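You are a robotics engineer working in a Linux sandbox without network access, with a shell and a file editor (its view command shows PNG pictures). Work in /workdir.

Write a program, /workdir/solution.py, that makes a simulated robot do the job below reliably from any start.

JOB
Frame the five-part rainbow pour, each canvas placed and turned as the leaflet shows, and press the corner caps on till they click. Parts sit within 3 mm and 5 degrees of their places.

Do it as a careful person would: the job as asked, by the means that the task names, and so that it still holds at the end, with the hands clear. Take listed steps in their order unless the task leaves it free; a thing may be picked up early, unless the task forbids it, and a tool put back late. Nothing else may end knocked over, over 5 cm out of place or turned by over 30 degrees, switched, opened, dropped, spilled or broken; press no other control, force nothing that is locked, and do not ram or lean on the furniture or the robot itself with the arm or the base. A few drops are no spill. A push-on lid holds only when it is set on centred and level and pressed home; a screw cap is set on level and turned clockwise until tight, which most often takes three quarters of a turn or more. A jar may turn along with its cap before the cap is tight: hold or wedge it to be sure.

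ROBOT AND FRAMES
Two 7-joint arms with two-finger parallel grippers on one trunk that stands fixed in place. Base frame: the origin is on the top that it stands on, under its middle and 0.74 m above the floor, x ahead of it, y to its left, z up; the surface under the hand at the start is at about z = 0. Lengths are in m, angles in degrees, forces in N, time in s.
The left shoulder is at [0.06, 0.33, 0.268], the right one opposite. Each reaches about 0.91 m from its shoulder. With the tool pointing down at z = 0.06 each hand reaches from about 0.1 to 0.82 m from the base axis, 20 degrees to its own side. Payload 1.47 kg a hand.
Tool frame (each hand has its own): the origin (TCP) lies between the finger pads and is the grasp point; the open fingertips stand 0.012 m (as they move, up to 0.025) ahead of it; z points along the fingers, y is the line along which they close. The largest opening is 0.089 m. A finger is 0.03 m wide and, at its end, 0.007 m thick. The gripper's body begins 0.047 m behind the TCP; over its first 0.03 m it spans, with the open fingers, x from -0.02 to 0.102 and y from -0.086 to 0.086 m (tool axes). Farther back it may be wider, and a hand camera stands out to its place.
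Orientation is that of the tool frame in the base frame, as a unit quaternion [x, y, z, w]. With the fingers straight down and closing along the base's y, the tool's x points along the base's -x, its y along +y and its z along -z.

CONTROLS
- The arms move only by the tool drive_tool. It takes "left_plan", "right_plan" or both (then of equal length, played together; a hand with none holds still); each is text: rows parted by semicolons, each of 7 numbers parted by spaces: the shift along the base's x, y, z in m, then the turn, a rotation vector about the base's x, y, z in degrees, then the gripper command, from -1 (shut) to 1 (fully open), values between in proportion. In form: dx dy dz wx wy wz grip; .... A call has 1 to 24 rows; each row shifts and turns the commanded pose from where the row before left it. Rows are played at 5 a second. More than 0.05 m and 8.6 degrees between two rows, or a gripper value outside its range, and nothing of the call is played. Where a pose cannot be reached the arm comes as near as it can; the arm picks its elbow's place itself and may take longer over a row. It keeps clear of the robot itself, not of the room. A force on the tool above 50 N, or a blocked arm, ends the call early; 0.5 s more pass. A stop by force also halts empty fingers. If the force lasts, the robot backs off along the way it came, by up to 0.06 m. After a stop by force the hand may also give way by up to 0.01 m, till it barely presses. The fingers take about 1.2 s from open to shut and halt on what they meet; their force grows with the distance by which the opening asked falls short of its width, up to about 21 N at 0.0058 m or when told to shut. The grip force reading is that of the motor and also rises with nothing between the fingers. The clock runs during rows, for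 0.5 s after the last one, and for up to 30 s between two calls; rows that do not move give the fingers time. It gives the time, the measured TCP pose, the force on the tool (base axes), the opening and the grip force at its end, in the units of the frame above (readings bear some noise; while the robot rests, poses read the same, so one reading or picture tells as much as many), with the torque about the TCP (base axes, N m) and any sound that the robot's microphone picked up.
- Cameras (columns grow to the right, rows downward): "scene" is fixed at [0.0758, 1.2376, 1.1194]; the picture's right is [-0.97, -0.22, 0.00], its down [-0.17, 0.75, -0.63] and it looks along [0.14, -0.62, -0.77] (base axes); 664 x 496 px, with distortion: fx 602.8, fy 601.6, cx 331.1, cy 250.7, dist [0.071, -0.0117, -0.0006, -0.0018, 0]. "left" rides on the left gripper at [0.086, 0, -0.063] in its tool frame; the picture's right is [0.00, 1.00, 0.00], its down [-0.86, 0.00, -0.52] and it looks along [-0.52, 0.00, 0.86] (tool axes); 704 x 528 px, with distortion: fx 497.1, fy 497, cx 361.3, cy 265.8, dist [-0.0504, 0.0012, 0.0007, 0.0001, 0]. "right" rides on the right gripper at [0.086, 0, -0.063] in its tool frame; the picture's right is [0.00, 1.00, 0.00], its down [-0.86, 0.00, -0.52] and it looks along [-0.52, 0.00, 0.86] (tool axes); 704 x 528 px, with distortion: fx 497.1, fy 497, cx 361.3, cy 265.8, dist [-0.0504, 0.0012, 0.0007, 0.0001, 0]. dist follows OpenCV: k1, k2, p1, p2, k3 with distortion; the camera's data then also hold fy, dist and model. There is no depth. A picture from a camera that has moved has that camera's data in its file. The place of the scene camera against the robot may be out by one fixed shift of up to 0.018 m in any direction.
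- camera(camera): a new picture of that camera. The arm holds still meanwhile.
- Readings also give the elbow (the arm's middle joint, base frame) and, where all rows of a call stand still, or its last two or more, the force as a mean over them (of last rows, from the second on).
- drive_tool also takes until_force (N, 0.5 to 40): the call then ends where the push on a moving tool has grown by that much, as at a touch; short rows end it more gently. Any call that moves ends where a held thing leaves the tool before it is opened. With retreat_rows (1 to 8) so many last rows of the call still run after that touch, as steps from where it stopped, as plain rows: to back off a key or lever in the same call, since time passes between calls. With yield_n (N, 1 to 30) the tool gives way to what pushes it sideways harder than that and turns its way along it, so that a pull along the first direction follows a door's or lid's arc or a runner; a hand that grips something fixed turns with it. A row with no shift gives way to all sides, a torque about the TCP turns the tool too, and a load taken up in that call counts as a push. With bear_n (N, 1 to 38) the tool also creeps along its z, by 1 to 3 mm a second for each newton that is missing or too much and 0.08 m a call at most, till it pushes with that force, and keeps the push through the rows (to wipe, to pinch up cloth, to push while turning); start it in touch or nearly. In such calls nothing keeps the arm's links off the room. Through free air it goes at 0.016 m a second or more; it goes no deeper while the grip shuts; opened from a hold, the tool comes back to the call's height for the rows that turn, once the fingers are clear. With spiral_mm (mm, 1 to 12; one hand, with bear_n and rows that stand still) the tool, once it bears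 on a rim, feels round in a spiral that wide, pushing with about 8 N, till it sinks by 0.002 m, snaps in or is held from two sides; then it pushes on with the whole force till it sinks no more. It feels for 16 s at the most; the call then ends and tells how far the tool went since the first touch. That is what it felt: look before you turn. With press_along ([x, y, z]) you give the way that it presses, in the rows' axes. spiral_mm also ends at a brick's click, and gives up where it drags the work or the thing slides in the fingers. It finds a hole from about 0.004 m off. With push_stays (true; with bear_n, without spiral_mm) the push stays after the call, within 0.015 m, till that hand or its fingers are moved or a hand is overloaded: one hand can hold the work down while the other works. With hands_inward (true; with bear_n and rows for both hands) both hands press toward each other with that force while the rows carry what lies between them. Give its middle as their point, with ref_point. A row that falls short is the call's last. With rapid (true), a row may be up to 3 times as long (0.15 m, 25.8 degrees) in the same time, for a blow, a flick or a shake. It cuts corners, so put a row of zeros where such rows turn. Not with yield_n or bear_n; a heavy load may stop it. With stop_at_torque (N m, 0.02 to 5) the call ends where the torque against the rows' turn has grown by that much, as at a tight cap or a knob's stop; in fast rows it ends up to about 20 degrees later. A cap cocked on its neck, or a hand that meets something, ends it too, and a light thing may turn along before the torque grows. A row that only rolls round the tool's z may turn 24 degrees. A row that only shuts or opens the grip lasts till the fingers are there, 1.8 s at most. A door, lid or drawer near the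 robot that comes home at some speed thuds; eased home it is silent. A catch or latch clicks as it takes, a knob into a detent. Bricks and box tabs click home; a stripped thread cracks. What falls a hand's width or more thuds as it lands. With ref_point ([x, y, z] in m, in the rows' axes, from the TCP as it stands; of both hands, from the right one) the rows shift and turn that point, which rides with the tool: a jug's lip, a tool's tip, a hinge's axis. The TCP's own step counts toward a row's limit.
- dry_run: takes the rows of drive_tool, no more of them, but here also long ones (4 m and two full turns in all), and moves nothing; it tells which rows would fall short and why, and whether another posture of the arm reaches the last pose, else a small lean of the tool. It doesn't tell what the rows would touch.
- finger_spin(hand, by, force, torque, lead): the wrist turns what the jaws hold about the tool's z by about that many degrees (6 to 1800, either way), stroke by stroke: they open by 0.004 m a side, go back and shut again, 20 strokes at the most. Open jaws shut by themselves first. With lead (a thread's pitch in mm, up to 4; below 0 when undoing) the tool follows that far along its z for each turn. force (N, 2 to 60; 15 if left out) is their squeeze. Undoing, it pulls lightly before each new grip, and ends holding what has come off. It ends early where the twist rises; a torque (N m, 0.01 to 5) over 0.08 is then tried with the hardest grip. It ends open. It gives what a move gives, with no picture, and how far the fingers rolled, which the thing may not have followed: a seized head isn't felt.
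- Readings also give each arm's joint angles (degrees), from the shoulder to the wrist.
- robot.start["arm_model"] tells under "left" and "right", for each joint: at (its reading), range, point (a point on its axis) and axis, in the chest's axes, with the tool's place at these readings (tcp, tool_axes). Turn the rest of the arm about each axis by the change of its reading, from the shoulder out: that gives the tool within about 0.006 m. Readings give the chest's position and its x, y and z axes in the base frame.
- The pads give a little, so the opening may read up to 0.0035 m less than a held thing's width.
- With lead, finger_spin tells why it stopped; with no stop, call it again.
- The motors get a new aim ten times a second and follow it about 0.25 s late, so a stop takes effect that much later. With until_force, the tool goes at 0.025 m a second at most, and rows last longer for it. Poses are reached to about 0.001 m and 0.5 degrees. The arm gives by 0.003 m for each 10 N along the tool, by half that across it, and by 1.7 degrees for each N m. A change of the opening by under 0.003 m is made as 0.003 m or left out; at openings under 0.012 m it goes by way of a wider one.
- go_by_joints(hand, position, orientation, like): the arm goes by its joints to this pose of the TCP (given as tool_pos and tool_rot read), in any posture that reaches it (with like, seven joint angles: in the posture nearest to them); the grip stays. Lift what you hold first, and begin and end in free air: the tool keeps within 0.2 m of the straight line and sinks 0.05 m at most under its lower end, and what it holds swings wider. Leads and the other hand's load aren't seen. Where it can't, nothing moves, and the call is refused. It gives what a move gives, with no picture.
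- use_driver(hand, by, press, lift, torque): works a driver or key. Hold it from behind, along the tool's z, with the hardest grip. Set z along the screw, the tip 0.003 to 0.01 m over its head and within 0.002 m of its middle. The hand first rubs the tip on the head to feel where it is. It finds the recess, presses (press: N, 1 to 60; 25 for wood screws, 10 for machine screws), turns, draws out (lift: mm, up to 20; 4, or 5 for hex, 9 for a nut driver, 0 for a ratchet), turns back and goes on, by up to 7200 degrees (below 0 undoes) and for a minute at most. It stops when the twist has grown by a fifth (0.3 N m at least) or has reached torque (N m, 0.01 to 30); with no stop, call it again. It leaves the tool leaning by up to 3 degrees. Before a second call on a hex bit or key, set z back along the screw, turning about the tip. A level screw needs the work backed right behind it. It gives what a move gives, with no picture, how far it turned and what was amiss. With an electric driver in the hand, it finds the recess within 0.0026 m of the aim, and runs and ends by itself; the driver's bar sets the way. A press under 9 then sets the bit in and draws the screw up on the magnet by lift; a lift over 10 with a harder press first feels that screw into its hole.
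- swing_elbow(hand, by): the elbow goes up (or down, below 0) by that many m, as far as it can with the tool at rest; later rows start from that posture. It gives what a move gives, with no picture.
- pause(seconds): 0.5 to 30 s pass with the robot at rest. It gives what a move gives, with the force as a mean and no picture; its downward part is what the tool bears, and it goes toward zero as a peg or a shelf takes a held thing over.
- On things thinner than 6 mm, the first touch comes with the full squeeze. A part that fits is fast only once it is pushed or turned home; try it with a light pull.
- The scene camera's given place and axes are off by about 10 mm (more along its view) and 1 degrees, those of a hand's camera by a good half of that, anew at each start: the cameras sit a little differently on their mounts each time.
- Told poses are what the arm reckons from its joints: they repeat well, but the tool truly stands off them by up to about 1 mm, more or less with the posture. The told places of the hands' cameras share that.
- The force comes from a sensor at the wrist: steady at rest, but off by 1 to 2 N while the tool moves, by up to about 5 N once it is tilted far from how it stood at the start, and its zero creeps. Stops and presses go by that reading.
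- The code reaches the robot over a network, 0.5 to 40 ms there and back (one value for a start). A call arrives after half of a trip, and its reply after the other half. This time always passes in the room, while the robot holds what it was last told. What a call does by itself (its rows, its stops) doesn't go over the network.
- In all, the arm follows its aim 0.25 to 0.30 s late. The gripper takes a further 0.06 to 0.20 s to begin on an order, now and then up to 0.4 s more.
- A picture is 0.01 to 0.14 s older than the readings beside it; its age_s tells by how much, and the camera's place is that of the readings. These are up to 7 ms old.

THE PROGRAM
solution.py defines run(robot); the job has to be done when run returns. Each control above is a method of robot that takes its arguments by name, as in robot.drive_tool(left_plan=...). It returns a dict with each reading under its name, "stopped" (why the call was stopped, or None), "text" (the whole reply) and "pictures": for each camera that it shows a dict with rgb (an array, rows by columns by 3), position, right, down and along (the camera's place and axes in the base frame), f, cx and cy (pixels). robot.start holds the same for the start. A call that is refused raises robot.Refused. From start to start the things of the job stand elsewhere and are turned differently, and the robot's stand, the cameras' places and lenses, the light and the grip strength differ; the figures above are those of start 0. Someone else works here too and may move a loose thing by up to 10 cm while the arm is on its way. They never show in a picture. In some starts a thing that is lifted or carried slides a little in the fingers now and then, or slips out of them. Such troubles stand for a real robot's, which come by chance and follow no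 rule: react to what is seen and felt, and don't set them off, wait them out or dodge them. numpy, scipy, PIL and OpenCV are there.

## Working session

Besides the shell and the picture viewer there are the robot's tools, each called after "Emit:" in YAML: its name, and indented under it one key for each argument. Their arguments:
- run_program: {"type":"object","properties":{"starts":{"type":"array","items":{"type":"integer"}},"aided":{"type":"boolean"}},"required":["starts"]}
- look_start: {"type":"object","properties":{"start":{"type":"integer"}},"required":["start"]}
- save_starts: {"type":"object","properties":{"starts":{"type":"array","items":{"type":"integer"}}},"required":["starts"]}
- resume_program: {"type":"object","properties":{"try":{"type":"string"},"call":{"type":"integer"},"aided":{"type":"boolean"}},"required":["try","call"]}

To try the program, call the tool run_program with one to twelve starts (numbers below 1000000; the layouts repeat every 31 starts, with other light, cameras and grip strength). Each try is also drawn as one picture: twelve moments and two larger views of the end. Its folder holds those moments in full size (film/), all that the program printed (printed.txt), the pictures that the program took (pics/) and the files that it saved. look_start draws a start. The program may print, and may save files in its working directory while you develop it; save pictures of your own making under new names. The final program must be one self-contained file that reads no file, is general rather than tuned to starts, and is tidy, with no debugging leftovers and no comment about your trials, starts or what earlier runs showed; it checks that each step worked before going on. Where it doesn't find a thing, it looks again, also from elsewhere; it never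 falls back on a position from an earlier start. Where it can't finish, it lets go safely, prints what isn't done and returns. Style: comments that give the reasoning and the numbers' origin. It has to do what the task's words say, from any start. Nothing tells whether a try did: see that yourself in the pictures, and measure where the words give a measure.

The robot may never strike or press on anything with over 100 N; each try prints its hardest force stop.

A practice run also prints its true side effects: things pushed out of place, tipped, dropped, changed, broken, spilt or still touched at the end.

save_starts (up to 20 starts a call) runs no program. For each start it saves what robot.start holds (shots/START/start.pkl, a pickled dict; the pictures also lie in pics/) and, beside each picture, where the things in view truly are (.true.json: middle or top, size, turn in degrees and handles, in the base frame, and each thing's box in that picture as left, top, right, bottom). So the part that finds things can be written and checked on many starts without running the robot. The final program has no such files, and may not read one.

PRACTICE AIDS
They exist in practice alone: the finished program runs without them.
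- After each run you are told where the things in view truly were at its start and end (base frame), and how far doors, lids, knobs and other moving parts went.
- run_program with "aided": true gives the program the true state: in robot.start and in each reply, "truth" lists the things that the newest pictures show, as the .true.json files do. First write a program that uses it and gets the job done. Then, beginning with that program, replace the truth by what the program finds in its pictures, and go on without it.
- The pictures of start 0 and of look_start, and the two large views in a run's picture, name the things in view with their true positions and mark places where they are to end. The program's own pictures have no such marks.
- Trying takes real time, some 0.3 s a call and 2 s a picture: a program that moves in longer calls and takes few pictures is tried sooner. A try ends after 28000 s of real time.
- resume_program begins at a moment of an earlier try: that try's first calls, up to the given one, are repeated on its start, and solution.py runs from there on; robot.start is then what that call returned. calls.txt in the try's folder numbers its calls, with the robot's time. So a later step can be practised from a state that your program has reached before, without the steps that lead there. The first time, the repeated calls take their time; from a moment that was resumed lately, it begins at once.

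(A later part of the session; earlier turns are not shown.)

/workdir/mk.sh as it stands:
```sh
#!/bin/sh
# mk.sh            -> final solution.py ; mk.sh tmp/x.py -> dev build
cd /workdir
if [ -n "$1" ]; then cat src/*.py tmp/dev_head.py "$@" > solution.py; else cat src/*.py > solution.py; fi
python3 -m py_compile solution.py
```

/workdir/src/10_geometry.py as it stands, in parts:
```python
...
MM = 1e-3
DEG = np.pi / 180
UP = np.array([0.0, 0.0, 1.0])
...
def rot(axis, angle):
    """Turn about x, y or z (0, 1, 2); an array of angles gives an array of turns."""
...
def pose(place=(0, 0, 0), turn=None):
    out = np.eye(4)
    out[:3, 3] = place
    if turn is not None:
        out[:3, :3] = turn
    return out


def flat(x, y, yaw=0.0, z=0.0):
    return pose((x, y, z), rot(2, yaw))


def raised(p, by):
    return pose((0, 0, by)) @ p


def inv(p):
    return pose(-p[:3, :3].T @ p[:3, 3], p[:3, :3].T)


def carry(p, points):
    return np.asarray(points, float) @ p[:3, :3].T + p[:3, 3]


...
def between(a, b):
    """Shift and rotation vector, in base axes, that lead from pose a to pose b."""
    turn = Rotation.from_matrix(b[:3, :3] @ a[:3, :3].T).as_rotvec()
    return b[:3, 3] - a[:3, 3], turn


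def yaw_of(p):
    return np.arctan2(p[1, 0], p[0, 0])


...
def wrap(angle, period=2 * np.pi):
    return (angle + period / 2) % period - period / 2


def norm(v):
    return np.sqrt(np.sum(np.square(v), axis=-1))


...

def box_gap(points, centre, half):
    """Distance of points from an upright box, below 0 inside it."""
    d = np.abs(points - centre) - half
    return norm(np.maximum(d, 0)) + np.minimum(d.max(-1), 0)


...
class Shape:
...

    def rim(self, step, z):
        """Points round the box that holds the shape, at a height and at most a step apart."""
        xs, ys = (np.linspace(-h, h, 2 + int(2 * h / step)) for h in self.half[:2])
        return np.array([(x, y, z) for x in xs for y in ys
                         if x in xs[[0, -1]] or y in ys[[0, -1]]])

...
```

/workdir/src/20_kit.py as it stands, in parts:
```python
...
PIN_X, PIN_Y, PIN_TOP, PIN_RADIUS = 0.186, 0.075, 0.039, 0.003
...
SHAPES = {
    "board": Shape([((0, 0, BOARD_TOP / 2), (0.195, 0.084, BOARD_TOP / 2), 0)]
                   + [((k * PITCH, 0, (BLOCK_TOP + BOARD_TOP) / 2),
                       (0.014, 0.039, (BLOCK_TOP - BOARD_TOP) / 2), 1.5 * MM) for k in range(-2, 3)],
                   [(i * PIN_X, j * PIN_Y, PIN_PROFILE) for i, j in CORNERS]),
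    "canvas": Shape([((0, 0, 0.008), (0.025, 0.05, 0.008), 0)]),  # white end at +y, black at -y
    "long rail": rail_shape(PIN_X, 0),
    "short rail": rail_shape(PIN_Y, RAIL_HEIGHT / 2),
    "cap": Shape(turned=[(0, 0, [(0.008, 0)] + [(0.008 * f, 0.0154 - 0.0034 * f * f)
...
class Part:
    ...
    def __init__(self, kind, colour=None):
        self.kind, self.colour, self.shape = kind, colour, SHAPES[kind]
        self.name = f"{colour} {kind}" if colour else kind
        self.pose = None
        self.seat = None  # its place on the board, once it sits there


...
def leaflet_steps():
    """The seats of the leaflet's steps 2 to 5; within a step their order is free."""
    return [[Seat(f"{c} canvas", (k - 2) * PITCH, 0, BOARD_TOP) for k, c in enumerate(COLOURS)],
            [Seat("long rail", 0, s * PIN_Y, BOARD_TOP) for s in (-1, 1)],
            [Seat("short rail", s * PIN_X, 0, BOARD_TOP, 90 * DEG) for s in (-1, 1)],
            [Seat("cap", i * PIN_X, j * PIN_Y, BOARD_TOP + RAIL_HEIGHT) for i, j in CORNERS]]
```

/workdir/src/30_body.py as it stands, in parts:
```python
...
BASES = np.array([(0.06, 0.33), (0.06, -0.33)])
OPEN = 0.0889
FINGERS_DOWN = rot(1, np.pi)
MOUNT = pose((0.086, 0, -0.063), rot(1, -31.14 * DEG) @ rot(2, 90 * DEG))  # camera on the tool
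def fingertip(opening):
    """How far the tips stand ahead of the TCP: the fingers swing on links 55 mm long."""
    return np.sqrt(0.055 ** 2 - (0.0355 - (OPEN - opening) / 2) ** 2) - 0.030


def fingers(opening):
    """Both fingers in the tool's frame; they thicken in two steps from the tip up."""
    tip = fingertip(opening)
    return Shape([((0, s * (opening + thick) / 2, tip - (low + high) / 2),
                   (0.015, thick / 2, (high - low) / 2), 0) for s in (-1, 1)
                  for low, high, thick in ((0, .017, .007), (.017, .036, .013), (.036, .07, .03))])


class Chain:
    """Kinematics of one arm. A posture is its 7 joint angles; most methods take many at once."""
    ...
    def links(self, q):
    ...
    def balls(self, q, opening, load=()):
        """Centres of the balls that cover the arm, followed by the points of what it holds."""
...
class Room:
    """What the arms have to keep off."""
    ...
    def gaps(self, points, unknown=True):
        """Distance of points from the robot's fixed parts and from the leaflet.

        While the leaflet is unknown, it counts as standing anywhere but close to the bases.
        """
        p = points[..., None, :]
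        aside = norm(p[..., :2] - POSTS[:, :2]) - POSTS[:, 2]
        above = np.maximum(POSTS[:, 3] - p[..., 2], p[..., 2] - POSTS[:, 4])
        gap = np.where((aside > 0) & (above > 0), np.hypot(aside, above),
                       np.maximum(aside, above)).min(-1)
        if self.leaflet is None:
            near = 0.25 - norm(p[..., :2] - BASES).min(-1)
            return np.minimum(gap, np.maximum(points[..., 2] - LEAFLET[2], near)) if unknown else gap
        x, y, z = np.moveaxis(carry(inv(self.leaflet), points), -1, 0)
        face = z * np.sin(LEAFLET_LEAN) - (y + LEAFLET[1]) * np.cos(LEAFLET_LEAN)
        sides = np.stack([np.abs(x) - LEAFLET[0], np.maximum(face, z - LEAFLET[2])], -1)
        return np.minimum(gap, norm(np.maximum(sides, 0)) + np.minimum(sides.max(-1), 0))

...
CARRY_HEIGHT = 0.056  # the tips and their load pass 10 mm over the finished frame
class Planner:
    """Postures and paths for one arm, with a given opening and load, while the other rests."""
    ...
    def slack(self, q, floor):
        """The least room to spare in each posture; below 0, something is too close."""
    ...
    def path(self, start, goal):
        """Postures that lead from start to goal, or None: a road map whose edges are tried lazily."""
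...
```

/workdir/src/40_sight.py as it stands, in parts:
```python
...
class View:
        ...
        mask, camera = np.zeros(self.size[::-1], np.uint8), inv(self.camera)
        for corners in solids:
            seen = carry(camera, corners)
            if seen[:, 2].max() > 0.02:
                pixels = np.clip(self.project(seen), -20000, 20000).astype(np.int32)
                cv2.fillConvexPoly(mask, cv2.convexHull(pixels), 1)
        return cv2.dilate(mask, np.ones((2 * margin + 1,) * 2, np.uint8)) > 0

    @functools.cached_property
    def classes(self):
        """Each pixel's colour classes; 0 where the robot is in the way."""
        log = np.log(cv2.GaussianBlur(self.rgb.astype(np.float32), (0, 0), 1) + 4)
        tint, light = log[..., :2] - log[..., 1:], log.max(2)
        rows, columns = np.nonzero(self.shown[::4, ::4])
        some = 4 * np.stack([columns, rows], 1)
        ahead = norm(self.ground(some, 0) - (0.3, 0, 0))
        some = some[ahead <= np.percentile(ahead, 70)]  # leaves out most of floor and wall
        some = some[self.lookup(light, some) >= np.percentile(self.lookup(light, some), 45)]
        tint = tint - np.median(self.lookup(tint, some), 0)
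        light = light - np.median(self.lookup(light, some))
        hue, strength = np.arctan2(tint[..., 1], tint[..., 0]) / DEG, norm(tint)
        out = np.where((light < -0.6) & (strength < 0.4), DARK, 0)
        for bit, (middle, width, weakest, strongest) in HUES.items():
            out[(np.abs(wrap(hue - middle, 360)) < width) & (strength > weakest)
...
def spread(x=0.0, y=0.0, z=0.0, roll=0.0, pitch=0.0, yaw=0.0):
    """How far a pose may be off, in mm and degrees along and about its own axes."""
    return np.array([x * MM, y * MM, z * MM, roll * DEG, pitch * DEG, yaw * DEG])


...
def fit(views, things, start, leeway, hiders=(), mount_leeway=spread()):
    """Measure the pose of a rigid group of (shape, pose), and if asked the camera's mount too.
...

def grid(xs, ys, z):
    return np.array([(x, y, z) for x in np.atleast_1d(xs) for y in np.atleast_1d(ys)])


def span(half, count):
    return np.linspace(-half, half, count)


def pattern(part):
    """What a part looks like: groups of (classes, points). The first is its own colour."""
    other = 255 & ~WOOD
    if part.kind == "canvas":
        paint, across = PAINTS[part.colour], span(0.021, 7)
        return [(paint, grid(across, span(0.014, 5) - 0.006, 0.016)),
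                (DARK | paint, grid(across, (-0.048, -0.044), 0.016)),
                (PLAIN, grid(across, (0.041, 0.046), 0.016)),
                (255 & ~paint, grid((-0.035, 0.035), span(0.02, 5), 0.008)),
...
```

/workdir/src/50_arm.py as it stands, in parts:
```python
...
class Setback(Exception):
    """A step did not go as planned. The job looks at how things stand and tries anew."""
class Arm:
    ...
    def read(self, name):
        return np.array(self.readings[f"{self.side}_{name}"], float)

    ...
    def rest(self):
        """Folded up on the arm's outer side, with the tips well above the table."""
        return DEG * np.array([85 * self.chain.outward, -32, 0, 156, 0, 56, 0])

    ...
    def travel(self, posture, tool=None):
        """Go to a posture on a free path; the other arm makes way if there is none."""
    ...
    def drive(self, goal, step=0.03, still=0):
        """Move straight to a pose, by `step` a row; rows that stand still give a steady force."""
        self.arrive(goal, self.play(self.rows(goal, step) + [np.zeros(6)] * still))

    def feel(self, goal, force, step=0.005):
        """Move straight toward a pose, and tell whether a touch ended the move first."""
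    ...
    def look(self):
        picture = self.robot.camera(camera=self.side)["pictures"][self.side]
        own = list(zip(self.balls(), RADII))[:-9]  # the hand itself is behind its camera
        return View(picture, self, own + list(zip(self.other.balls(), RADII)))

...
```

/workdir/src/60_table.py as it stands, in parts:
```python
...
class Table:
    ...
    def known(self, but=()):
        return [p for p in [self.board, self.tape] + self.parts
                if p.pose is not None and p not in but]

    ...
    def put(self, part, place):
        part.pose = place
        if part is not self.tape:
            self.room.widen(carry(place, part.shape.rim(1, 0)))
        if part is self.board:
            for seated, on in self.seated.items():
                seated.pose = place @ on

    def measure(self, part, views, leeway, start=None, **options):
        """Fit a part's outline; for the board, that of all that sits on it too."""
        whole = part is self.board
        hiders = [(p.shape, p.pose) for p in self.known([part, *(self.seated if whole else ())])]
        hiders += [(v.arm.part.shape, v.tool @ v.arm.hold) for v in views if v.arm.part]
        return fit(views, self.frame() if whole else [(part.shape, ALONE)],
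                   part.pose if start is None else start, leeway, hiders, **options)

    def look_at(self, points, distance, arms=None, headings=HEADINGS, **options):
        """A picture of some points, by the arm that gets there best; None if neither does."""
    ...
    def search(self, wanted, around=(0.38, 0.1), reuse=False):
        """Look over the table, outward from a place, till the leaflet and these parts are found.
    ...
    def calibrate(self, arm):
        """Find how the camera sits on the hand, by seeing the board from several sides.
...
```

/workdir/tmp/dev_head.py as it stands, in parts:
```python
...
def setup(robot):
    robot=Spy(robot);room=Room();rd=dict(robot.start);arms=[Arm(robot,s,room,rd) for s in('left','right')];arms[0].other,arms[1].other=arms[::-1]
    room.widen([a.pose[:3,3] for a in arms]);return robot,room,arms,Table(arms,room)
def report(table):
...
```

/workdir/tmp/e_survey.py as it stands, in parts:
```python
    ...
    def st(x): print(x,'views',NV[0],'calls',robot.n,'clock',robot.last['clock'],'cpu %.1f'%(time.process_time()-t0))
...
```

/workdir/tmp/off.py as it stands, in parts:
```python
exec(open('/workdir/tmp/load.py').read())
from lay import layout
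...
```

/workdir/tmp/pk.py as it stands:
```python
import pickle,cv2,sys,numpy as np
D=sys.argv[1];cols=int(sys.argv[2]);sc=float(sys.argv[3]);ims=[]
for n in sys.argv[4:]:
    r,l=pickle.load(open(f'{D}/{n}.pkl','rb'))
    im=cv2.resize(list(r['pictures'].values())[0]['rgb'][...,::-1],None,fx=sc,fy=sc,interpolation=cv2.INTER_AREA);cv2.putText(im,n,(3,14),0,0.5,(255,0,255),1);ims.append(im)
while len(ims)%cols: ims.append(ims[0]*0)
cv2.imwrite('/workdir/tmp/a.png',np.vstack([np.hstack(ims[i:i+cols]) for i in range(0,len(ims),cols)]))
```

```bash
cd /workdir && python3 - <<'EOF'
p='/workdir/src/30_body.py';s=open(p).read()
s=s.replace("it counts as standing anywhere but close to the bases.","it counts as standing anywhere ahead of the bases.").replace("near = 0.25 - norm(p[..., :2] - BASES).min(-1)","near = 0.28 - points[..., 0]")
open(p,'w').write(s)
p='/workdir/src/50_arm.py';s=open(p).read()
s=s.replace("-32, 0, 156, 0, 56, 0]","-44, 0, 163, 0, 61, 0]")
open(p,'w').write(s)
exec(open('/workdir/tmp/load.py').read())
for q in([85,-32,0,156,0,56,0],[85,-44,0,163,0,61,0]):
  c=Chain('left');q=DEG*np.array(q);print(c.tool(q)[:3,3],c.links(q)[2][0],Planner(c,Room(),Chain('right').balls(q*[-1,1,1,1,1,1,1],OPEN),OPEN).slack(q[None],CARRY_HEIGHT))
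EOF
cat > src/70_handling.py <<'EOF'


# ---------------------------------------------------------------- picking up and carrying

# How each kind is held: the width between the pads; the opening to come down and to let go with,
# which fits the 16 mm between a canvas and a rail; the opening to hold with; the height of the
# tips over the part's foot; the headings; and places along the part with what each one costs.
# A canvas gives in the grip and then no longer fits its block, so it is only pressed by 2 mm.
Grip = collections.namedtuple("Grip", "width loose tight tips headings offsets")
GRIPS = {
    "canvas": Grip(0.05, 0.057, 0.0478, 0.0035, (90, -90), {0: 0, 0.02: 0.5}),
    "long rail": Grip(0.018, 0.026, 0, 0.005, (0, 180), {0: 0, 0.02: 0.8, 0.04: 2.5}),
    "short rail": Grip(0.018, 0.026, 0, 0.005, (0, 180), {0: 0, 0.025: 0.4, 0.05: 1.2}),
    "cap": Grip(0.016, 0.026, 0, 0.003, range(0, 360, 30), {0: 0}),
}
# Close to the robot or the leaflet, the tool leans about the line along which it closes.
LEANS = {0: 0, 12: 0.9, 24: 2.5, 36: 4.5}
RISE = 0.065  # a part is lifted and lowered straight over this height
Grasp = collections.namedtuple("Grasp", "cost tool")  # tool: its pose in the part's frame


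def both_ways(costs):
    return [(s * value, cost) for value, cost in costs.items() for s in ((1, -1) if value else (1,))]


def grasps(kind):
    """The ways to hold a part, the cheapest first."""
    grip, found = GRIPS[kind], []
    for heading, (offset, a), (lean, b) in itertools.product(
            grip.headings, both_ways(grip.offsets), both_ways(LEANS)):
        # Leaning turns about the middle of the pads' touch, and lifts their low corner clear.
        touch = (grip.tips + 2 * SHAPES[kind].half[2]) / 2
        ahead = (touch - grip.tips - 0.015 * abs(np.sin(lean * DEG))) / np.cos(lean * DEG)
        found.append(Grasp(a + b, flat(0, 0, heading * DEG)
                           @ pose((offset, 0, touch), rot(1, lean * DEG) @ FINGERS_DOWN)
                           @ pose((0, 0, ahead - fingertip(grip.width)))))
    return sorted(found, key=lambda grasp: grasp.cost)


class Handling:
    """Takes parts from where they lie to where they are wanted."""

    def __init__(self, table):
        self.table, self.arms = table, table.arms

    def fingers_fit(self, part, tool):
        """Whether the fingers, loosely open round a part, keep 1.5 mm off all other parts."""
        points = [carry(p.pose, p.shape.skin) for p in self.table.known([part])
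                  if norm(p.pose[:2, 3] - tool[:2, 3]) < p.shape.half.max() + 0.1]
        points = carry(inv(tool), np.vstack(points + [UP]))
        return all(box_gap(points, centre, half).min() > 1.5 * MM
                   for centre, half, _ in fingers(GRIPS[part.kind].loose).boxes)

    def stroke(self, arm, part, grasp, place):
        """Posture and cost for an arm to hold a part so at a place; None if it cannot."""
        tool = place @ grasp.tool
        if norm((tool[:3, 3] - arm.chain.shoulder)[:2]) > 0.87 or not self.fingers_fit(part, tool):
            return None
        planner = arm.planner(GRIPS[part.kind].loose, part.shape, inv(grasp.tool), other_rests=True)
        return planner.stroke(tool, RISE)

    def best_move(self, part, *stations):
        """The cheapest (cost, arm, grasp, places) that serves one of each station's places."""
        best = (np.inf, None, None, None)
        for grasp, arm in itertools.product(grasps(part.kind), self.arms):
            cost, places = grasp.cost, []
            for station in stations:
                if cost >= best[0] - 0.3:
                    break
                strokes = [self.stroke(arm, part, grasp, place) for place in station]
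                costs = [stroke[1] if stroke else np.inf for stroke in strokes]
                cost, places = cost + min(costs), places + [station[np.argmin(costs)]]
            else:
                best = min(best, (cost, arm, grasp, places), key=lambda move: move[0])
        return best

    def hover(self, arm, part, grasp, place):
        stroke = self.stroke(arm, part, grasp, place)
        if stroke is None:
            raise Setback(f"the {arm.side} arm cannot get at the {part.name}")
        arm.travel(stroke[0], raised(place @ grasp.tool, RISE))

    def remeasure(self, part, views):
        """Measure a lying part anew; if it is not where it was, it counts as lost."""
        turn = 0 if part.kind == "cap" else 0.15 / part.shape.half.max()
        result = self.table.measure(part, views, spread(2.5, 2.5, yaw=turn))
        if result.share < 0.6:
            self.table.lose(part)
            raise Setback(f"the {part.name} is no longer where it was")
        self.table.put(part, result.pose)

    def pick(self, arm, part, grasp):
        grip, views = GRIPS[part.kind], []
        if part.kind == "long rail":  # from over its middle, the camera sees neither end
            end = min(carry(part.pose, grid((-PIN_X, PIN_X), 0, 0.01)),
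                      key=lambda p: abs(norm((p - arm.chain.shoulder)[:2]) - 0.42))
            heading = yaw_of(part.pose @ grasp.tool)
            views = [self.table.look_at(end + grid(span(0.012, 2), span(0.012, 2), 0), 0.17, [arm],
                                        heading + DEG * span(40, 5))]
        if arm.opening > grip.loose:
            arm.grip(grip.loose)
        self.hover(arm, part, grasp, part.pose)
        arm.grip(grip.loose)
        view = arm.look()
        self.remeasure(part, [view])
        if views and views[0]:
            self.remeasure(part, views + [view])
        goal = part.pose @ grasp.tool
        arm.drive(raised(goal, 0.025))
        if arm.feel(goal, 6):
            self.table.lose(part)
            raise Setback(f"the fingers met something on their way down to the {part.name}")
        arm.grip(grip.tight)
        if abs(arm.width - grip.width) > 3.5 * MM:
            self.table.lose(part)
            raise Setback(f"the fingers did not close on the {part.name}")
        # The jaws centre the part and turn it square; along them it stays where it lay.
        shift, turn = between(inv(grasp.tool), inv(arm.pose) @ part.pose)
        arm.part, arm.hold = part, inv(grasp.tool)
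        arm.hold = pose(arm.hold[:3, 3] + shift * (1, 0, 1), rot(1, turn[1]) @ arm.hold[:3, :3])
        self.table.lose(part)
        arm.drive(raised(goal, RISE), 0.02)

    def check_hold(self, arm, view):
        """Measure how the part sits in the fingers. It can only slide and swing between the pads."""
        pads = pose((0, 0, 0.018))
        things = [(arm.part.shape, inv(pads) @ arm.hold)]
        firm, slid = (fit([view], things, view.tool @ pads, leeway) for leeway in (
            spread(0.7, 0.4, 0.3, 0.1, 0.2, 0.15), spread(4, 0.4, 2.5, 0.1, 4, 0.15)))
        result = slid if slid.share > firm.share + 0.12 else firm
        trace("hold", firm.share, slid.share, *(np.concatenate(between(pads, inv(view.tool) @ r.pose)) / spread(1, 1, 1, 1, 1, 1) for r in (firm, slid)))
        if result.share < 0.4:
            raise Setback(f"the {arm.part.name} is not seen in the fingers")
        arm.hold = inv(view.tool) @ result.pose @ things[0][1]

    def check_board(self, view):
        result = self.table.measure(self.table.board, [view], spread(2, 2, 0.5, yaw=0.4))
        trace("board", result.share, np.concatenate(between(self.table.board.pose, result.pose))[[0, 1, 2, 5]] / (MM, MM, MM, DEG), result.doubt[[0, 1, 2, 5]] / (MM, MM, MM, DEG))
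        if result.share < 0.45:
            self.table.lose(self.table.board)
            raise Setback("the board is no longer where it was")
        self.table.put(self.table.board, result.pose)
EOF
python3 - <<'EOF'
p='/workdir/src/10_geometry.py';s=open(p).read()
s=s.replace('''    def rim(self''','''    @functools.cached_property
    def skin(self):
        """Points about 4 mm apart on the boxes' upper faces, and some on the turned pieces."""
        faces = [centre + grid(*(span(h, 2 + int(h / 0.002)) for h in half[:2]), half[2])
                 for centre, half, _ in self.boxes]
        return np.vstack(faces + [corners[::9] for corners in self.turned])

    def rim(self''').replace("np.linspace(-h, h, 2 + int(2 * h / step))","span(h, 2 + int(2 * h / step))")
q='/workdir/src/40_sight.py';t=open(q).read()
a=t.index('def grid(');b=t.index('def pattern(')
s=s.replace('def box_gap(',t[a:b]+'def box_gap(');t=t[:a]+t[b:]
open(p,'w').write(s);open(q,'w').write(t)
p='/workdir/src/60_table.py';s=open(p).read()
s=s.replace('''    def measure(self''','''    def lose(self, part):
        if part.pose is not None:
            part.last_seen, part.pose = part.pose, None

    def measure(self''')
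open(p,'w').write(s)
p='/workdir/src/20_kit.py';s=open(p).read()
s=s.replace('''        self.pose = None
        self.seat = None  # its place on the board, once it sits there
''','''        self.pose = self.last_seen = None
''')
open(p,'w').write(s)
EOF
cat >> tmp/dev_head.py <<'EOF'
def trace(*a): print('   v%d'%(NV[0]-1),*[('%.2f'%x if isinstance(x,float) else x) for x in a])
def begin(robot):
    robot,room,arms,table=setup(robot)
    for a in arms: a.drive(raised(a.aim,max(0.34-a.aim[2,3],0)))
    table.search([table.board])
    for a in arms:
        table.calibrate(a);d=inv(MOUNT)@a.mount;print(d[:3,3]/MM,between(np.eye(4),d)[1]/DEG,table.board.pose[:2,3]/MM,yaw_of(table.board.pose)/DEG)
    table.search(table.parts,reuse=True);print('views',NV[0],'clock',robot.last['clock']);report(table)
    if abs(wrap(yaw_of(table.board.pose)-yaw_of(room.leaflet)))>np.pi/2: table.put(table.board,table.board.pose@flat(0,0,np.pi))
    return robot,room,arms,table
def extra(l): return [x for x in l['text'].split('\n') if not x.startswith(('left_','right_','chest','clock')) and 'allow' not in x]
EOF
cat > tmp/e_cap.py <<'EOF'
def fetch(H,table,part,seat,h):
    turns={'canvas':[0],'cap':range(0,360,30)}.get(part.kind,[0,180])
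    t=time.process_time();c,arm,g,pl=H.best_move(part,[part.pose],[table.board.pose@seat.pose@flat(0,0,a*DEG) for a in turns]);print('==',part.name,arm.side,'cost %.1f cpu %.1f'%(c,time.process_time()-t))
    S=inv(table.board.pose)@pl[1]
    H.pick(arm,part,g);H.hover(arm,part,g,pl[1])
    for z in(RISE,h):
        if z!=RISE: arm.drive(raised(table.board.pose@S,z)@inv(arm.hold))
        v=arm.look();H.check_hold(arm,v);H.check_board(v)
    return arm,table.board.pose@S,S
def err(arm,W,pts=((0,0,0),)): return ((carry(inv(W)@arm.pose@arm.hold,pts)-pts)/MM).ravel()
def drop(arm,table,part,S):
    arm.grip(GRIPS[part.kind].loose);arm.part=None;arm.drive(raised(arm.aim,RISE));table.seated[part]=S;table.put(table.board,table.board.pose)
def run(robot):
    robot,room,arms,table=begin(robot);H=Handling(table);st=leaflet_steps();rg=np.random.default_rng(1)
    near=lambda k:sorted([p for p in table.parts if p.kind==k and p not in table.seated],key=lambda p:norm(p.pose[:2,3]-(.4,0)))[0]
    for kind,seat,h,ends,n in(('long rail',st[1][1],.0285,PIN_X,16),('short rail',st[2][1],.0185,PIN_Y,14),('cap',st[3][3],.0085,0,20)):
        part=near(kind);arm,W,S=fetch(H,table,part,seat,h+.004);pts=np.array([(-ends,0,0),(ends,0,0)] if ends else [(0,0,0)])
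        F0=None;good=None
        for i in range(n):
            d=np.append(rg.uniform(-1.6,1.6,2)*MM*(i>0),0);T=W@pose(d)@inv(arm.hold)
            arm.drive(raised(T,h+.003),still=2)
            if F0 is None: F0,T0=arm.read('force'),arm.read('wrist_torque')
            e=err(arm,W,pts);arm.drive(raised(T,h-.003),.003,still=2);F=(arm.read('force')-F0)@W[:3,:3];Q=(arm.read('wrist_torque')-T0)@W[:3,:3]
            print(e.round(1),'->',err(arm,W,pts).round(1),'F',F.round(1),'T',Q,extra(robot.last))
            if F[2]<.6: good=T
            arm.drive(raised(T,h+.003))
        v=arm.look();H.check_hold(arm,v);H.check_board(v)
        if good is None: return
        arm.drive(raised(good,h+.003))
        for z in np.arange(h-.002,-.0001 if ends else -.0121,-.004 if ends else -.001):
            arm.drive(raised(good,z),still=2);F=(arm.read('force')-F0)@W[:3,:3];print('down',err(arm,W,pts).round(1),F.round(1),(arm.read('wrist_torque')-T0)@W[:3,:3],extra(robot.last),[k for k in robot.last if 'sound' in k or 'hear' in k])
            if F[2]>(8 if ends else 36): break
        arm.drive(arm.pose);drop(arm,table,part,S);arm.look()
EOF
./mk.sh tmp/e_cap.py
```

```text
[0.085 0.621 0.17 ] [0.05  0.22  0.544] [-0.014]
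[0.082 0.576 0.17 ] [0.046 0.165 0.515] [0.01]
```

Emit:
run_program:
  starts: [2]
  aided: true

```text
start 2: the program ran to its end; ended at 314 s after 273 calls; force stops 0; side effects: none; picture: runs/012_start2/film.png
truly, at the start (base frame, m): frame backboard middle [0.316, 0.088, 0.02], turned -93.0 degrees; red mini canvas middle [0.459, -0.406, 0.008], turned -90.0 degrees; yellow mini canvas middle [0.353, 0.397, 0.008], turned -36.0 degrees; green mini canvas middle [0.288, -0.259, 0.008], turned 41.0 degrees; blue mini canvas middle [0.425, 0.53, 0.008], turned -94.0 degrees; purple mini canvas middle [0.503, 0.387, 0.008], turned -58.0 degrees; long frame rail middle [0.435, 0.1, 0.01], turned -90.0 degrees; short frame rail middle [0.262, 0.561, 0.01], turned -159.0 degrees; long frame rail middle [0.526, 0.067, 0.01], turned -90.0 degrees; short frame rail middle [0.144, 0.035, 0.01], turned 49.0 degrees; corner cap middle [0.368, -0.184, 0.008], turned 107.0 degrees; corner cap middle [0.616, -0.218, 0.008], turned 159.0 degrees; corner cap middle [0.035, -0.116, 0.008], turned -90.0 degrees; corner cap middle [0.516, -0.208, 0.008], turned 79.0 degrees; frame leaflet middle [0.697, 0.119, 0.133], turned -89.0 degrees
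truly, at the end (base frame, m): frame backboard middle [0.314, 0.087, 0.02], turned -93.0 degrees; red mini canvas middle [0.459, -0.406, 0.008], turned -90.0 degrees; yellow mini canvas middle [0.353, 0.397, 0.008], turned -36.0 degrees; green mini canvas middle [0.288, -0.259, 0.008], turned 41.0 degrees; blue mini canvas middle [0.425, 0.53, 0.008], turned -94.0 degrees; purple mini canvas middle [0.503, 0.387, 0.008], turned -58.0 degrees; long frame rail middle [0.389, 0.084, 0.021], turned -93.0 degrees; short frame rail middle [0.262, 0.561, 0.01], turned -159.0 degrees; long frame rail middle [0.526, 0.067, 0.01], turned -90.0 degrees; short frame rail middle [0.304, -0.098, 0.021], turned -3.0 degrees; corner cap middle [0.38, -0.102, 0.04], turned -100.0 degrees; corner cap middle [0.616, -0.218, 0.008], turned 159.0 degrees; corner cap middle [0.035, -0.116, 0.008], turned -90.0 degrees; corner cap middle [0.516, -0.208, 0.008], turned 79.0 degrees; frame leaflet middle [0.697, 0.119, 0.133], turned -89.0 degrees
0.1  8. ] F [-0.9  2.7  6.2] T [0.09 0.03 0.02] []
[ 0.6 -0.1 11.5] -> [ 2.1 -0.5  8.4] F [-0.8  0.9  5.6] T [0.03 0.01 0.01] []
[ 0.4 -2.  11.4] -> [ 0.7 -2.3  8.4] F [-1.5  1.4  6.3] T [0.09 0.   0.01] []
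[ 0.2  1.4 11.3] -> [0.3 0.5 7.4] F [-1.  -0.1  3.4] T [0.03 0.05 0.02] []
[ 1.   1.1 11. ] -> [0.9 0.5 7.7] F [-1.8  0.5  4.8] T [0.08 0.08 0.  ] []
[ 0.7 -1.1 11.5] -> [ 0.9 -1.2  8. ] F [-1.3  1.4  4.7] T [0.02 0.   0.02] []
[ 1.  -1.2 12.1] -> [ 0.9 -1.2  8.1] F [-1.3  1.7  6.2] T [0.09 0.06 0.02] []
[ 1.3 -1.7 11.2] -> [ 1.5 -1.9  7.8] F [-1.5  1.8  5.9] T [ 0.05 -0.01  0.02] []
[ 1.3 -1.6 11.6] -> [ 1.1 -1.5  7.9] F [-1.   1.1  5.2] T [0.12 0.06 0.02] []
[ 0.3 -0.6 11.8] -> [ 0.2 -0.3  7.2] F [-0.4  1.4  4.1] T [0.1  0.01 0.02] []
[ 0.9 -1.  11.5] -> [ 0.8 -1.2  7.7] F [-1.2  1.5  5.9] T [0.1  0.05 0.02] []
[ 0.2 -1.5 11.3] -> [ 0.3 -1.2  7.9] F [-0.8  1.5  4.6] T [0.06 0.03 0.02] []
[-0.4 -0.5 11.9] -> [ 0.1 -0.2  7.1] F [0.2 1.6 3.8] T [ 0.04 -0.03  0.01] []
[-0.9  0.3 11.1] -> [-0.6  0.3  5.9] F [1.4 0.2 0.1] T [-0.04 -0.02  0.02] []
[ 0.   1.  11.6] -> [-0.4  1.1  5.2] F [-0.3 -0.7 -0.3] T [ 0.03 -0.03  0.02] []
   v30 hold 0.90 0.98 [-0.98 -0.01 -0.25  0.   -0.01 -0.  ] [-0.28 -0.03 -0.86  0.   -1.62 -0.  ]
   v30 board 0.75 [-0.64 -0.83 -0.04 -0.24] [0.11 0.18 0.19 0.06]
down [-0.8  1.2  6.6] [-0.3  0.1 -0.3] [-0.01 -0.05  0.02] [] []
down [-0.7  1.2  5.6] [ 0.  -0.2  0. ] [0.04 0.   0.02] [] []
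down [-0.9  1.3  4.6] [-0.4 -0.1 -0.1] [0.04 0.01 0.02] [] []
down [-1.3  1.3  3.5] [-0.1 -0.  -0.5] [0.01 0.05 0.01] [] []
down [-1.   1.3  2.7] [-0.1 -0.   0.4] [0.02 0.02 0.02] [] []
down [-1.   1.3  2.4] [-0.4  0.5  2.4] [-0.01  0.01  0.02] [] []
down [-1.   1.3  2.4] [-0.6  0.8  3. ] [-0.01 -0.01  0.02] [] []
down [-1.1  1.2  2.3] [-1.3  1.3  5.1] [0.03 0.03 0.02] [] []
down [-1.   1.1  2.2] [-2.3  2.   7.8] [ 0.06 -0.02  0.02] [] []
down [-0.9  1.2  1.7] [-2.6  2.9  9.1] [ 0.04 -0.02  0.02] [] []
down [-0.9  1.1  1.3] [-3.1  3.8 11.6] [0.07 0.07 0.02] [] []
down [-1.1  1.   1.1] [-3.4  3.8 12.2] [0.12 0.08 0.02] [] []
down [-1.   0.9  0.7] [-3.7  4.6 13.2] [0.07 0.06 0.01] [] []
down [-0.7  0.5 -0.1] [-2.8  3.6 13.5] [0.09 0.07 0.02] [] []
down [-0.6  0.4 -0.3] [-3.7  3.8 15.1] [0.12 0.03 0.02] [] []
down [-0.3  0.1 -1.1] [-3.4  4.4 16.3] [0.09 0.07 0.01] [] []
down [-0.2  0.1 -1.5] [-4.2  5.1 17.5] [0.11 0.08 0.01] [] []
down [-0.1  0.  -1.5] [-5.2  6.  20.6] [0.21 0.11 0.02] [] []
down [-0.1 -0.1 -1.5] [-5.2  5.9 20.6] [0.23 0.11 0.03] [] []
```

```bash
cd /workdir && head -68 runs/012_start2/printed.txt | tr -s ' ' | sed 's/ \[\]//g'; python3 tmp/pk.py runs/012_start2 4 0.7 v20 v21 v25 v26 v28 v29 v30 v31
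```

```text
[ 2.37 2.62 -11.55] [ 0.36 0.26 -0.04] [314.97 88.23] 87.38678346413398
[2.44 1.63 2.46] [0.08 0.53 0.26] [315.61 87.97] 87.37564181739019
views 16 clock 46.7
errors 0.4 0.6 0.6 0.4 0.2 0.7 1.0 1.3 0.9 1.4 0.7 0.5 0.2 1.6
== long rail left cost 1.8 cpu 0.2
 v18 hold 0.99 0.99 [-0. -0.21 0.03 -0. -0. -0.03] [-0.01 -0.21 0.1 -0. 0.04 -0.03]
 v18 board 0.98 [-0.89 -0.3 -0.44 0.15] [0.11 0.19 0.19 0.07]
 v19 hold 1.00 1.00 [-0. -0.02 0.12 -0. -0.06 -0.02] [-0. -0.02 0.2 -0. -0.12 -0.02]
 v19 board 0.97 [-0.2 0. 0. -0.05] [0.11 0.22 0.18 0.1 ]
[-0.2 0.2 31. -0.2 0.1 32.5] -> [-0.1 0.1 24.6 -0.1 -0. 26.1] F [-0.4 0.4 0.5] T [-0.04 -0.06 0.01]
[-1.5 1.5 30.6 -1.5 1.4 32.1] -> [-1.3 1.3 27.9 -1.3 1.2 28.3] F [-1.2 -3.6 7.7] T [-0.09 0.07 0.03]
[-0.4 0.5 30.8 -0.4 0.4 32.3] -> [-0.6 -0.1 24.7 -0.6 -0.2 26.2] F [ 0.3 -0.2 0.4] T [0.04 0.05 0. ]
[ 0.8 -0.4 31.2 0.8 -0.5 32.7] -> [ 0.6 -0.1 24.8 0.6 -0.2 25.7] F [-1.8 0.2 0.2] T [0.04 0.02 0.01]
[ 0.5 -1.2 30.5 0.4 -1.3 32. ] -> [ 0. -1.3 25.7 0. -1.4 25.6] F [-0. 2.3 -0.1] T [ 0.14 -0.02 0. ]
[ 0.7 0.2 31.6 0.7 0.1 32. ] -> [ 1.1 1. 28.3 1.1 -0.2 28.7] F [-1.2 -1.9 5.7] T [-0.12 -0.29 -0.14]
[-0.3 1.8 31.2 -0.3 1.7 31.6] -> [-0.1 2.7 28.4 -0.1 1.6 28.8] F [-1.6 -2.8 8. ] T [-0.02 0.11 0.03]
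[-0.3 0.5 31.8 -0.3 0.4 32.2] -> [-0.1 1.5 28.2 -0.1 0.4 29.1] F [-1. -1. 6.4] T [-0.07 0.04 0.07]
[-1. 0.1 31.1 -1. 0. 31.5] -> [-0.5 1.1 28. -0.5 -0. 28.9] F [-0.7 -1.7 7.5] T [-0.09 0.02 0.02]
[-0.9 -0.4 31.5 -0.9 -0.5 31.9] -> [-0.5 -0.3 27.6 -0.5 -1.4 27.5] F [-0.8 -2.3 5.1] T [-0.07 0.14 0.06]
[ 0.8 -0.8 31.4 0.8 -0.9 31.8] -> [ 0.8 -0.5 27.4 0.8 -0.6 27.8] F [-2. -2.2 5.4] T [-0.05 -0.03 0.01]
[ 0.4 1.6 31.7 0.4 1.5 32.1] -> [ 0.6 2.6 28.2 0.6 1.5 28.6] F [-0.9 -1.5 5.7] T [-0.07 0.19 0.05]
[ 1.8 1. 31.8 1.8 0.9 32.2] -> [ 1.9 2.1 28.1 1.9 0.9 28.5] F [-1.4 -2.7 6.9] T [0.02 0.06 0.01]
[ 0.4 -0.2 31.2 0.4 -0.3 31.6] -> [ 0.5 -0.4 27.4 0.5 -1. 27.3] F [-0.9 -2. 4.9] T [-0.08 0.11 0.07]
[-1. 2. 31.3 -1. 1.9 31.7] -> [-0.6 2.2 28.2 -0.6 2.1 28.6] F [-1.4 -1.9 6. ] T [-0.04 -0.01 0. ]
[ 0.3 -1.2 31.1 0.3 -1.3 31.5] -> [ 0.4 -1.1 25.6 0.4 -1.2 26. ] F [0.2 0. 0.4] T [0.01 0.03 0.01]
 v20 hold 0.54 1.00 [-0. 0.23 0.06 0. -0.03 0.05] [-0.03 -0.02 1.92 -0. -0.16 0.04]
 v20 board 0.95 [-1.95 -0.32 -0.02 -0.09] [0.12 0.3 0.2 0.14]
down [ 0.6 -0.7 24.1 0.6 -1.1 25.6] [ 0.2 -0.2 0.4] [0.05 0.03 0.03]
down [ 0.5 -1.2 19.6 0.5 -1.6 21.1] [0.3 0.3 0.1] [-0.04 0.04 0.01]
down [ 0.3 -0.8 15.8 0.3 -2.2 17.3] [ 0. -0.1 0.2] [0.03 0. 0.01]
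down [ 0.6 -0.9 11.8 0.6 -1.3 13.3] [-0.1 0.2 -0.1] [-0.01 -0.03 0.01]
down [ 0.7 -0.9 7.8 0.7 -1.3 9.3] [ 0.2 -0.2 0. ] [0.04 0.03 0. ]
down [ 0.7 -1. 4. 0.7 -1.4 5.5] [0.4 0. 0.4] [0.01 0.05 0.01]
down [ 0.6 -0.9 0. 0.6 -1.3 1.5] [ 0. -0.3 0.9] [ 0.01 -0.11 -0.04]
== short rail left cost 2.0 cpu 0.3
 v23 hold 0.81 0.84 [-0.44 -0.19 0.06 -0. 0.04 -0.04] [-1.06 -0.2 0.22 -0. 0.15 -0.03]
 v23 board 0.97 [1.36 0.64 0.59 0.1 ] [0.13 0.27 0.18 0.11]
 v24 hold 0.77 0.82 [-0.56 0.02 -0.01 -0. -0.01 -0. ] [-0.02 -0. 0.33 -0. 0.56 0.01]
 v24 board 0.93 [-0.04 -0.06 0.51 -0.08] [0.11 0.29 0.16 0.11]
[-0.1 0. 22. -0.1 0.6 22.4] -> [-0.2 -0.3 15.4 -0.2 0.3 15.4] F [-1.4 0.8 -0.3] T [-0.07 0.03 0.02]
[ 0.5 1. 21.5 0.5 1.6 21.9] -> [ 1.2 0. 18. 1.2 0.6 19.5] F [-0.2 0.8 4.9] T [ 0.01 -0.28 0.04]
[-1.3 -0.2 21.1 -1.3 0.4 21.5] -> [-1.2 -0.2 15.5 -1.2 0.4 15.9] F [0.2 0.3 0. ] T [-0.04 0.03 0. ]
[-0.3 -1.8 21.2 -0.3 -1.2 21.6] -> [-0.2 -1.8 17.4 -0.2 -1.5 17.2] F [-0.5 1. 3.6] T [ 0.03 -0.02 0.07]
[ 0.3 0. 21.8 0.3 0.6 22.2] -> [ 1. -0.3 17.8 1. -0.1 19.3] F [0.2 0. 3.9] T [ 0.03 -0.28 -0.01]
[ 0.5 -1.2 21.6 0.5 -0.6 22. ] -> [ 0.3 -1.1 17.3 0.3 -0.8 17.1] F [-1.3 1. 3.5] T [ 0.03 0.15 -0.08]
[ 0.8 -0.6 21.5 0.8 -0. 21.9] -> [ 1.4 -1.2 17.6 1.4 -0.9 17.6] F [-0. 0.3 2.9] T [-0.02 0.02 0. ]
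[ 0.4 0.5 21.7 0.4 1.1 22.1] -> [-0.3 0.3 15.4 -0.3 0.6 15.8] F [ 0. -0.1 0.4] T [-0.04 0.07 -0.02]
[-0.8 0.6 21.7 -0.8 1.2 22.1] -> [-0.8 0.2 15.3 -0.8 0.5 15.7] F [ 0.3 -0.6 0.3] T [-0.01 0.05 -0.04]
[ 0.7 0.2 21. 0.7 0.7 21.4] -> [ 0.2 -0.3 16.8 0.2 -0. 16.8] F [-1.7 -0.1 2.7] T [-0.05 -0.07 -0.03]
[-0.3 0.6 21.1 -0.3 1.2 21.5] -> [-0.2 0.4 16.1 -0.2 0.7 16.5] F [ 0.2 -0.6 0.7] T [-0.06 -0.08 -0.04]
[-1.3 -1.6 21. -1.3 -1.3 21.4] -> [-1.2 -2.2 17.2 -1.2 -1.9 17.6] F [0.1 0.6 3.5] T [-0.02 -0.22 0.02]
[ 1.5 0.2 21.6 1.5 0.8 22. ] -> [ 1.4 -0.2 17.1 1.4 0.4 17.5] F [-1.2 2.1 5.3] T [-0.07 0.21 -0.1 ]
[ 1.6 0.2 22. 1.6 0.8 22. ] -> [ 1.8 -1.2 17.1 1.8 -0.9 17.5] F [0.2 0.9 3.7] T [-0.02 -0.21 0.04]
 v25 hold 0.79 0.82 [ 0.01 -0.01 -0.04 0. -0.03 0.07] [ 0.02 0.01 -0.46 0. -0.59 0.04]
 v25 board 0.82 [ 0.3 0.05 -0.09 0.01] [0.1 0.23 0.12 0.09]
down [-1. 0.6 17.1 -1. 1. 17.4] [ 0. -0.1 0.3] [ 0.03 0. -0.01]
down [-1. 0.5 12.7 -1. 0.6 13. ] [-0.4 -0.2 0.4] [-0.03 -0.03 -0.03]
down [-1.1 0.5 8.6 -1.1 0.6 9.1] [ 1.3 -1.9 0.6] [-0.06 0.06 -0.06]
down [-1. 0.6 4.2 -1. 0.7 4.5] [-0.4 -0.2 0.8] [-0.1 -0.06 -0.05]
down [-1.4 0.5 0.8 -1.4 0.6 1.1] [ 0.5 -0.1 0.5] [-0.07 0.05 -0.04]
== cap right cost 1.8 cpu 2.2
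 v28 hold 1.00 1.00 [-0.3 -0.2 0.02 0. 0. 0. ] [-0.49 -0.22 0.26 0. -0.47 0. ]
 v28 board 0.82 [ 0.12 0.22 -0.33 -0.05] [0.08 0.17 0.18 0.06]
 v29 hold 0.95 0.95 [-0.01 -0.03 0.03 0. -0. -0. ] [-0.09 -0.04 0.18 0. -0.75 0. ]
 v29 board 0.74 [-0.19 -0.35 -0.67 -0.09] [0.11 0.18 0.19 0.06]
[ 0.3 0. 11.3] -> [ 0.6 -0.1 5.7] F [-0.3 -0.2 0.1] T [ 0.03 -0.03 0.01]
[ 0.7 0.7 11.8] -> [ 0.9 -0.1 8.1] F [-2.2 1. 5. ] T [-0.06 0.06 0.01]
[ 1.2 -0.7 11.3] -> [ 1.2 -0.7 8. ] F [-1.7 1.2 5.2] T [0.07 0.05 0.01]
```

View /workdir/tmp/a.png

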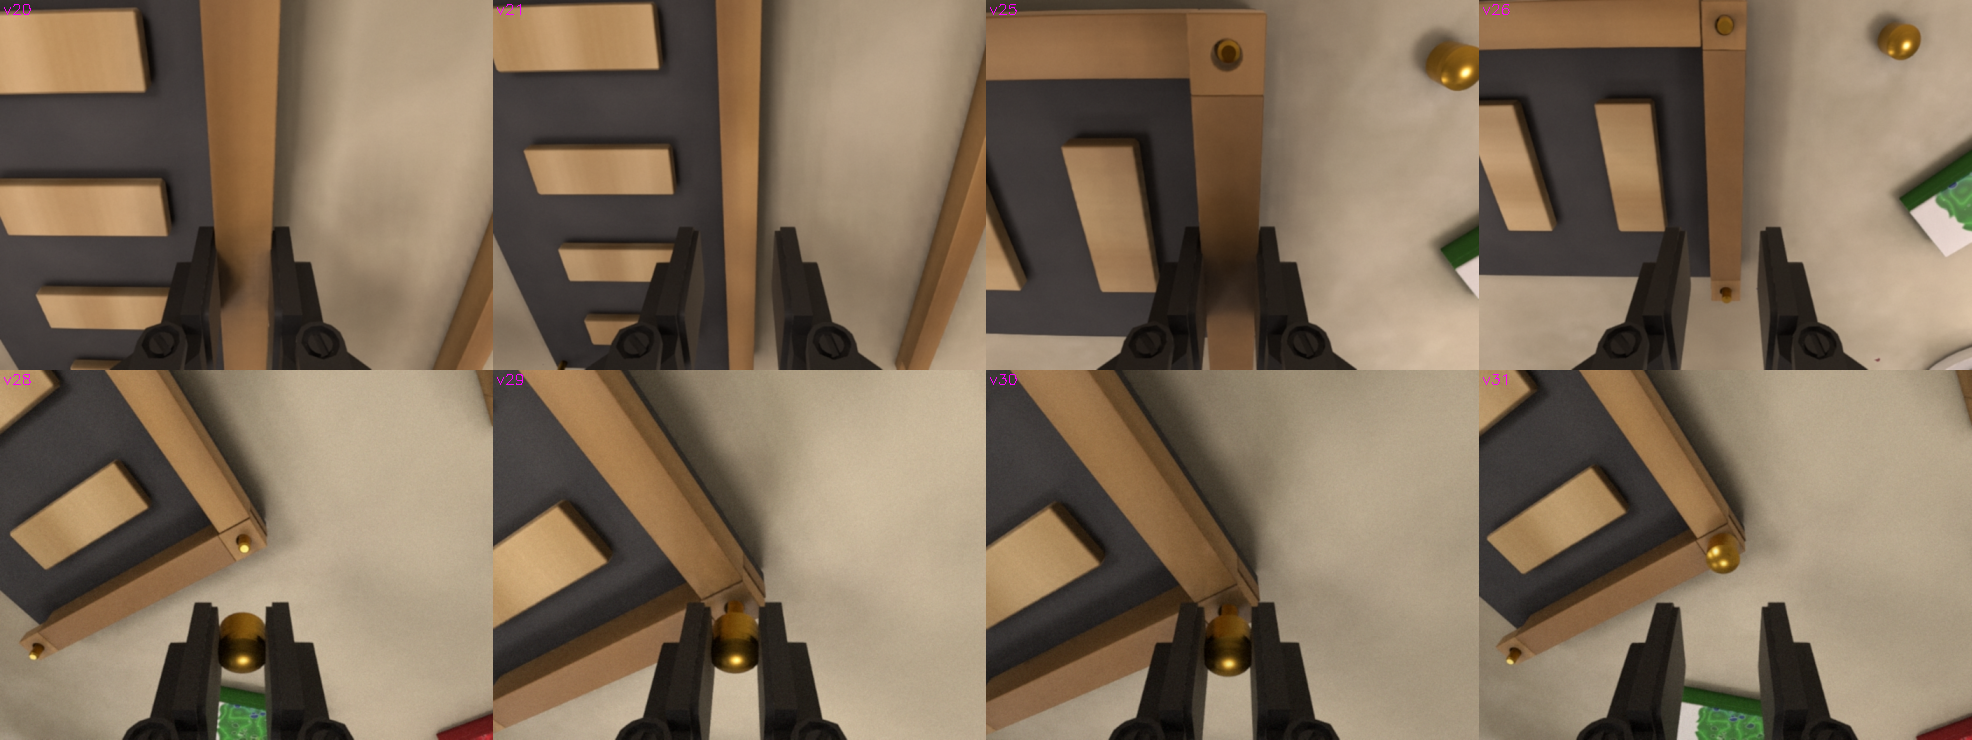

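```bash
cd /workdir
tail -3 runs/012_start2/calls.txt | cut -c1-150; cat > tmp/e_press.py <<'EOF'
def run(robot):
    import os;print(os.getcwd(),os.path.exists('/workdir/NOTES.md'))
    robot,room,arms,table=setup(robot);a=arms[1];a.grip(0);T=a.aim.copy();T[2,3]=.0305+.0154+fingertip(0)
    for z in (8,4,3,2,0,-2,-4,-6,-8,-10,-12,-14):
        a.drive(raised(T,z*MM),still=2);F=a.read('force');print(z,(a.pose-T)[:3,3]/MM,F,a.width,extra(robot.last),[k for k in robot.last if k not in robot.start])
        if norm(F)>36: break
    a.drive(raised(T,.03));a.grip(.04);a.look()
EOF
./mk.sh tmp/e_press.py
```

```text
271 312.9 s drive_tool
272 314.1 s drive_tool
273 314.1 s camera
```

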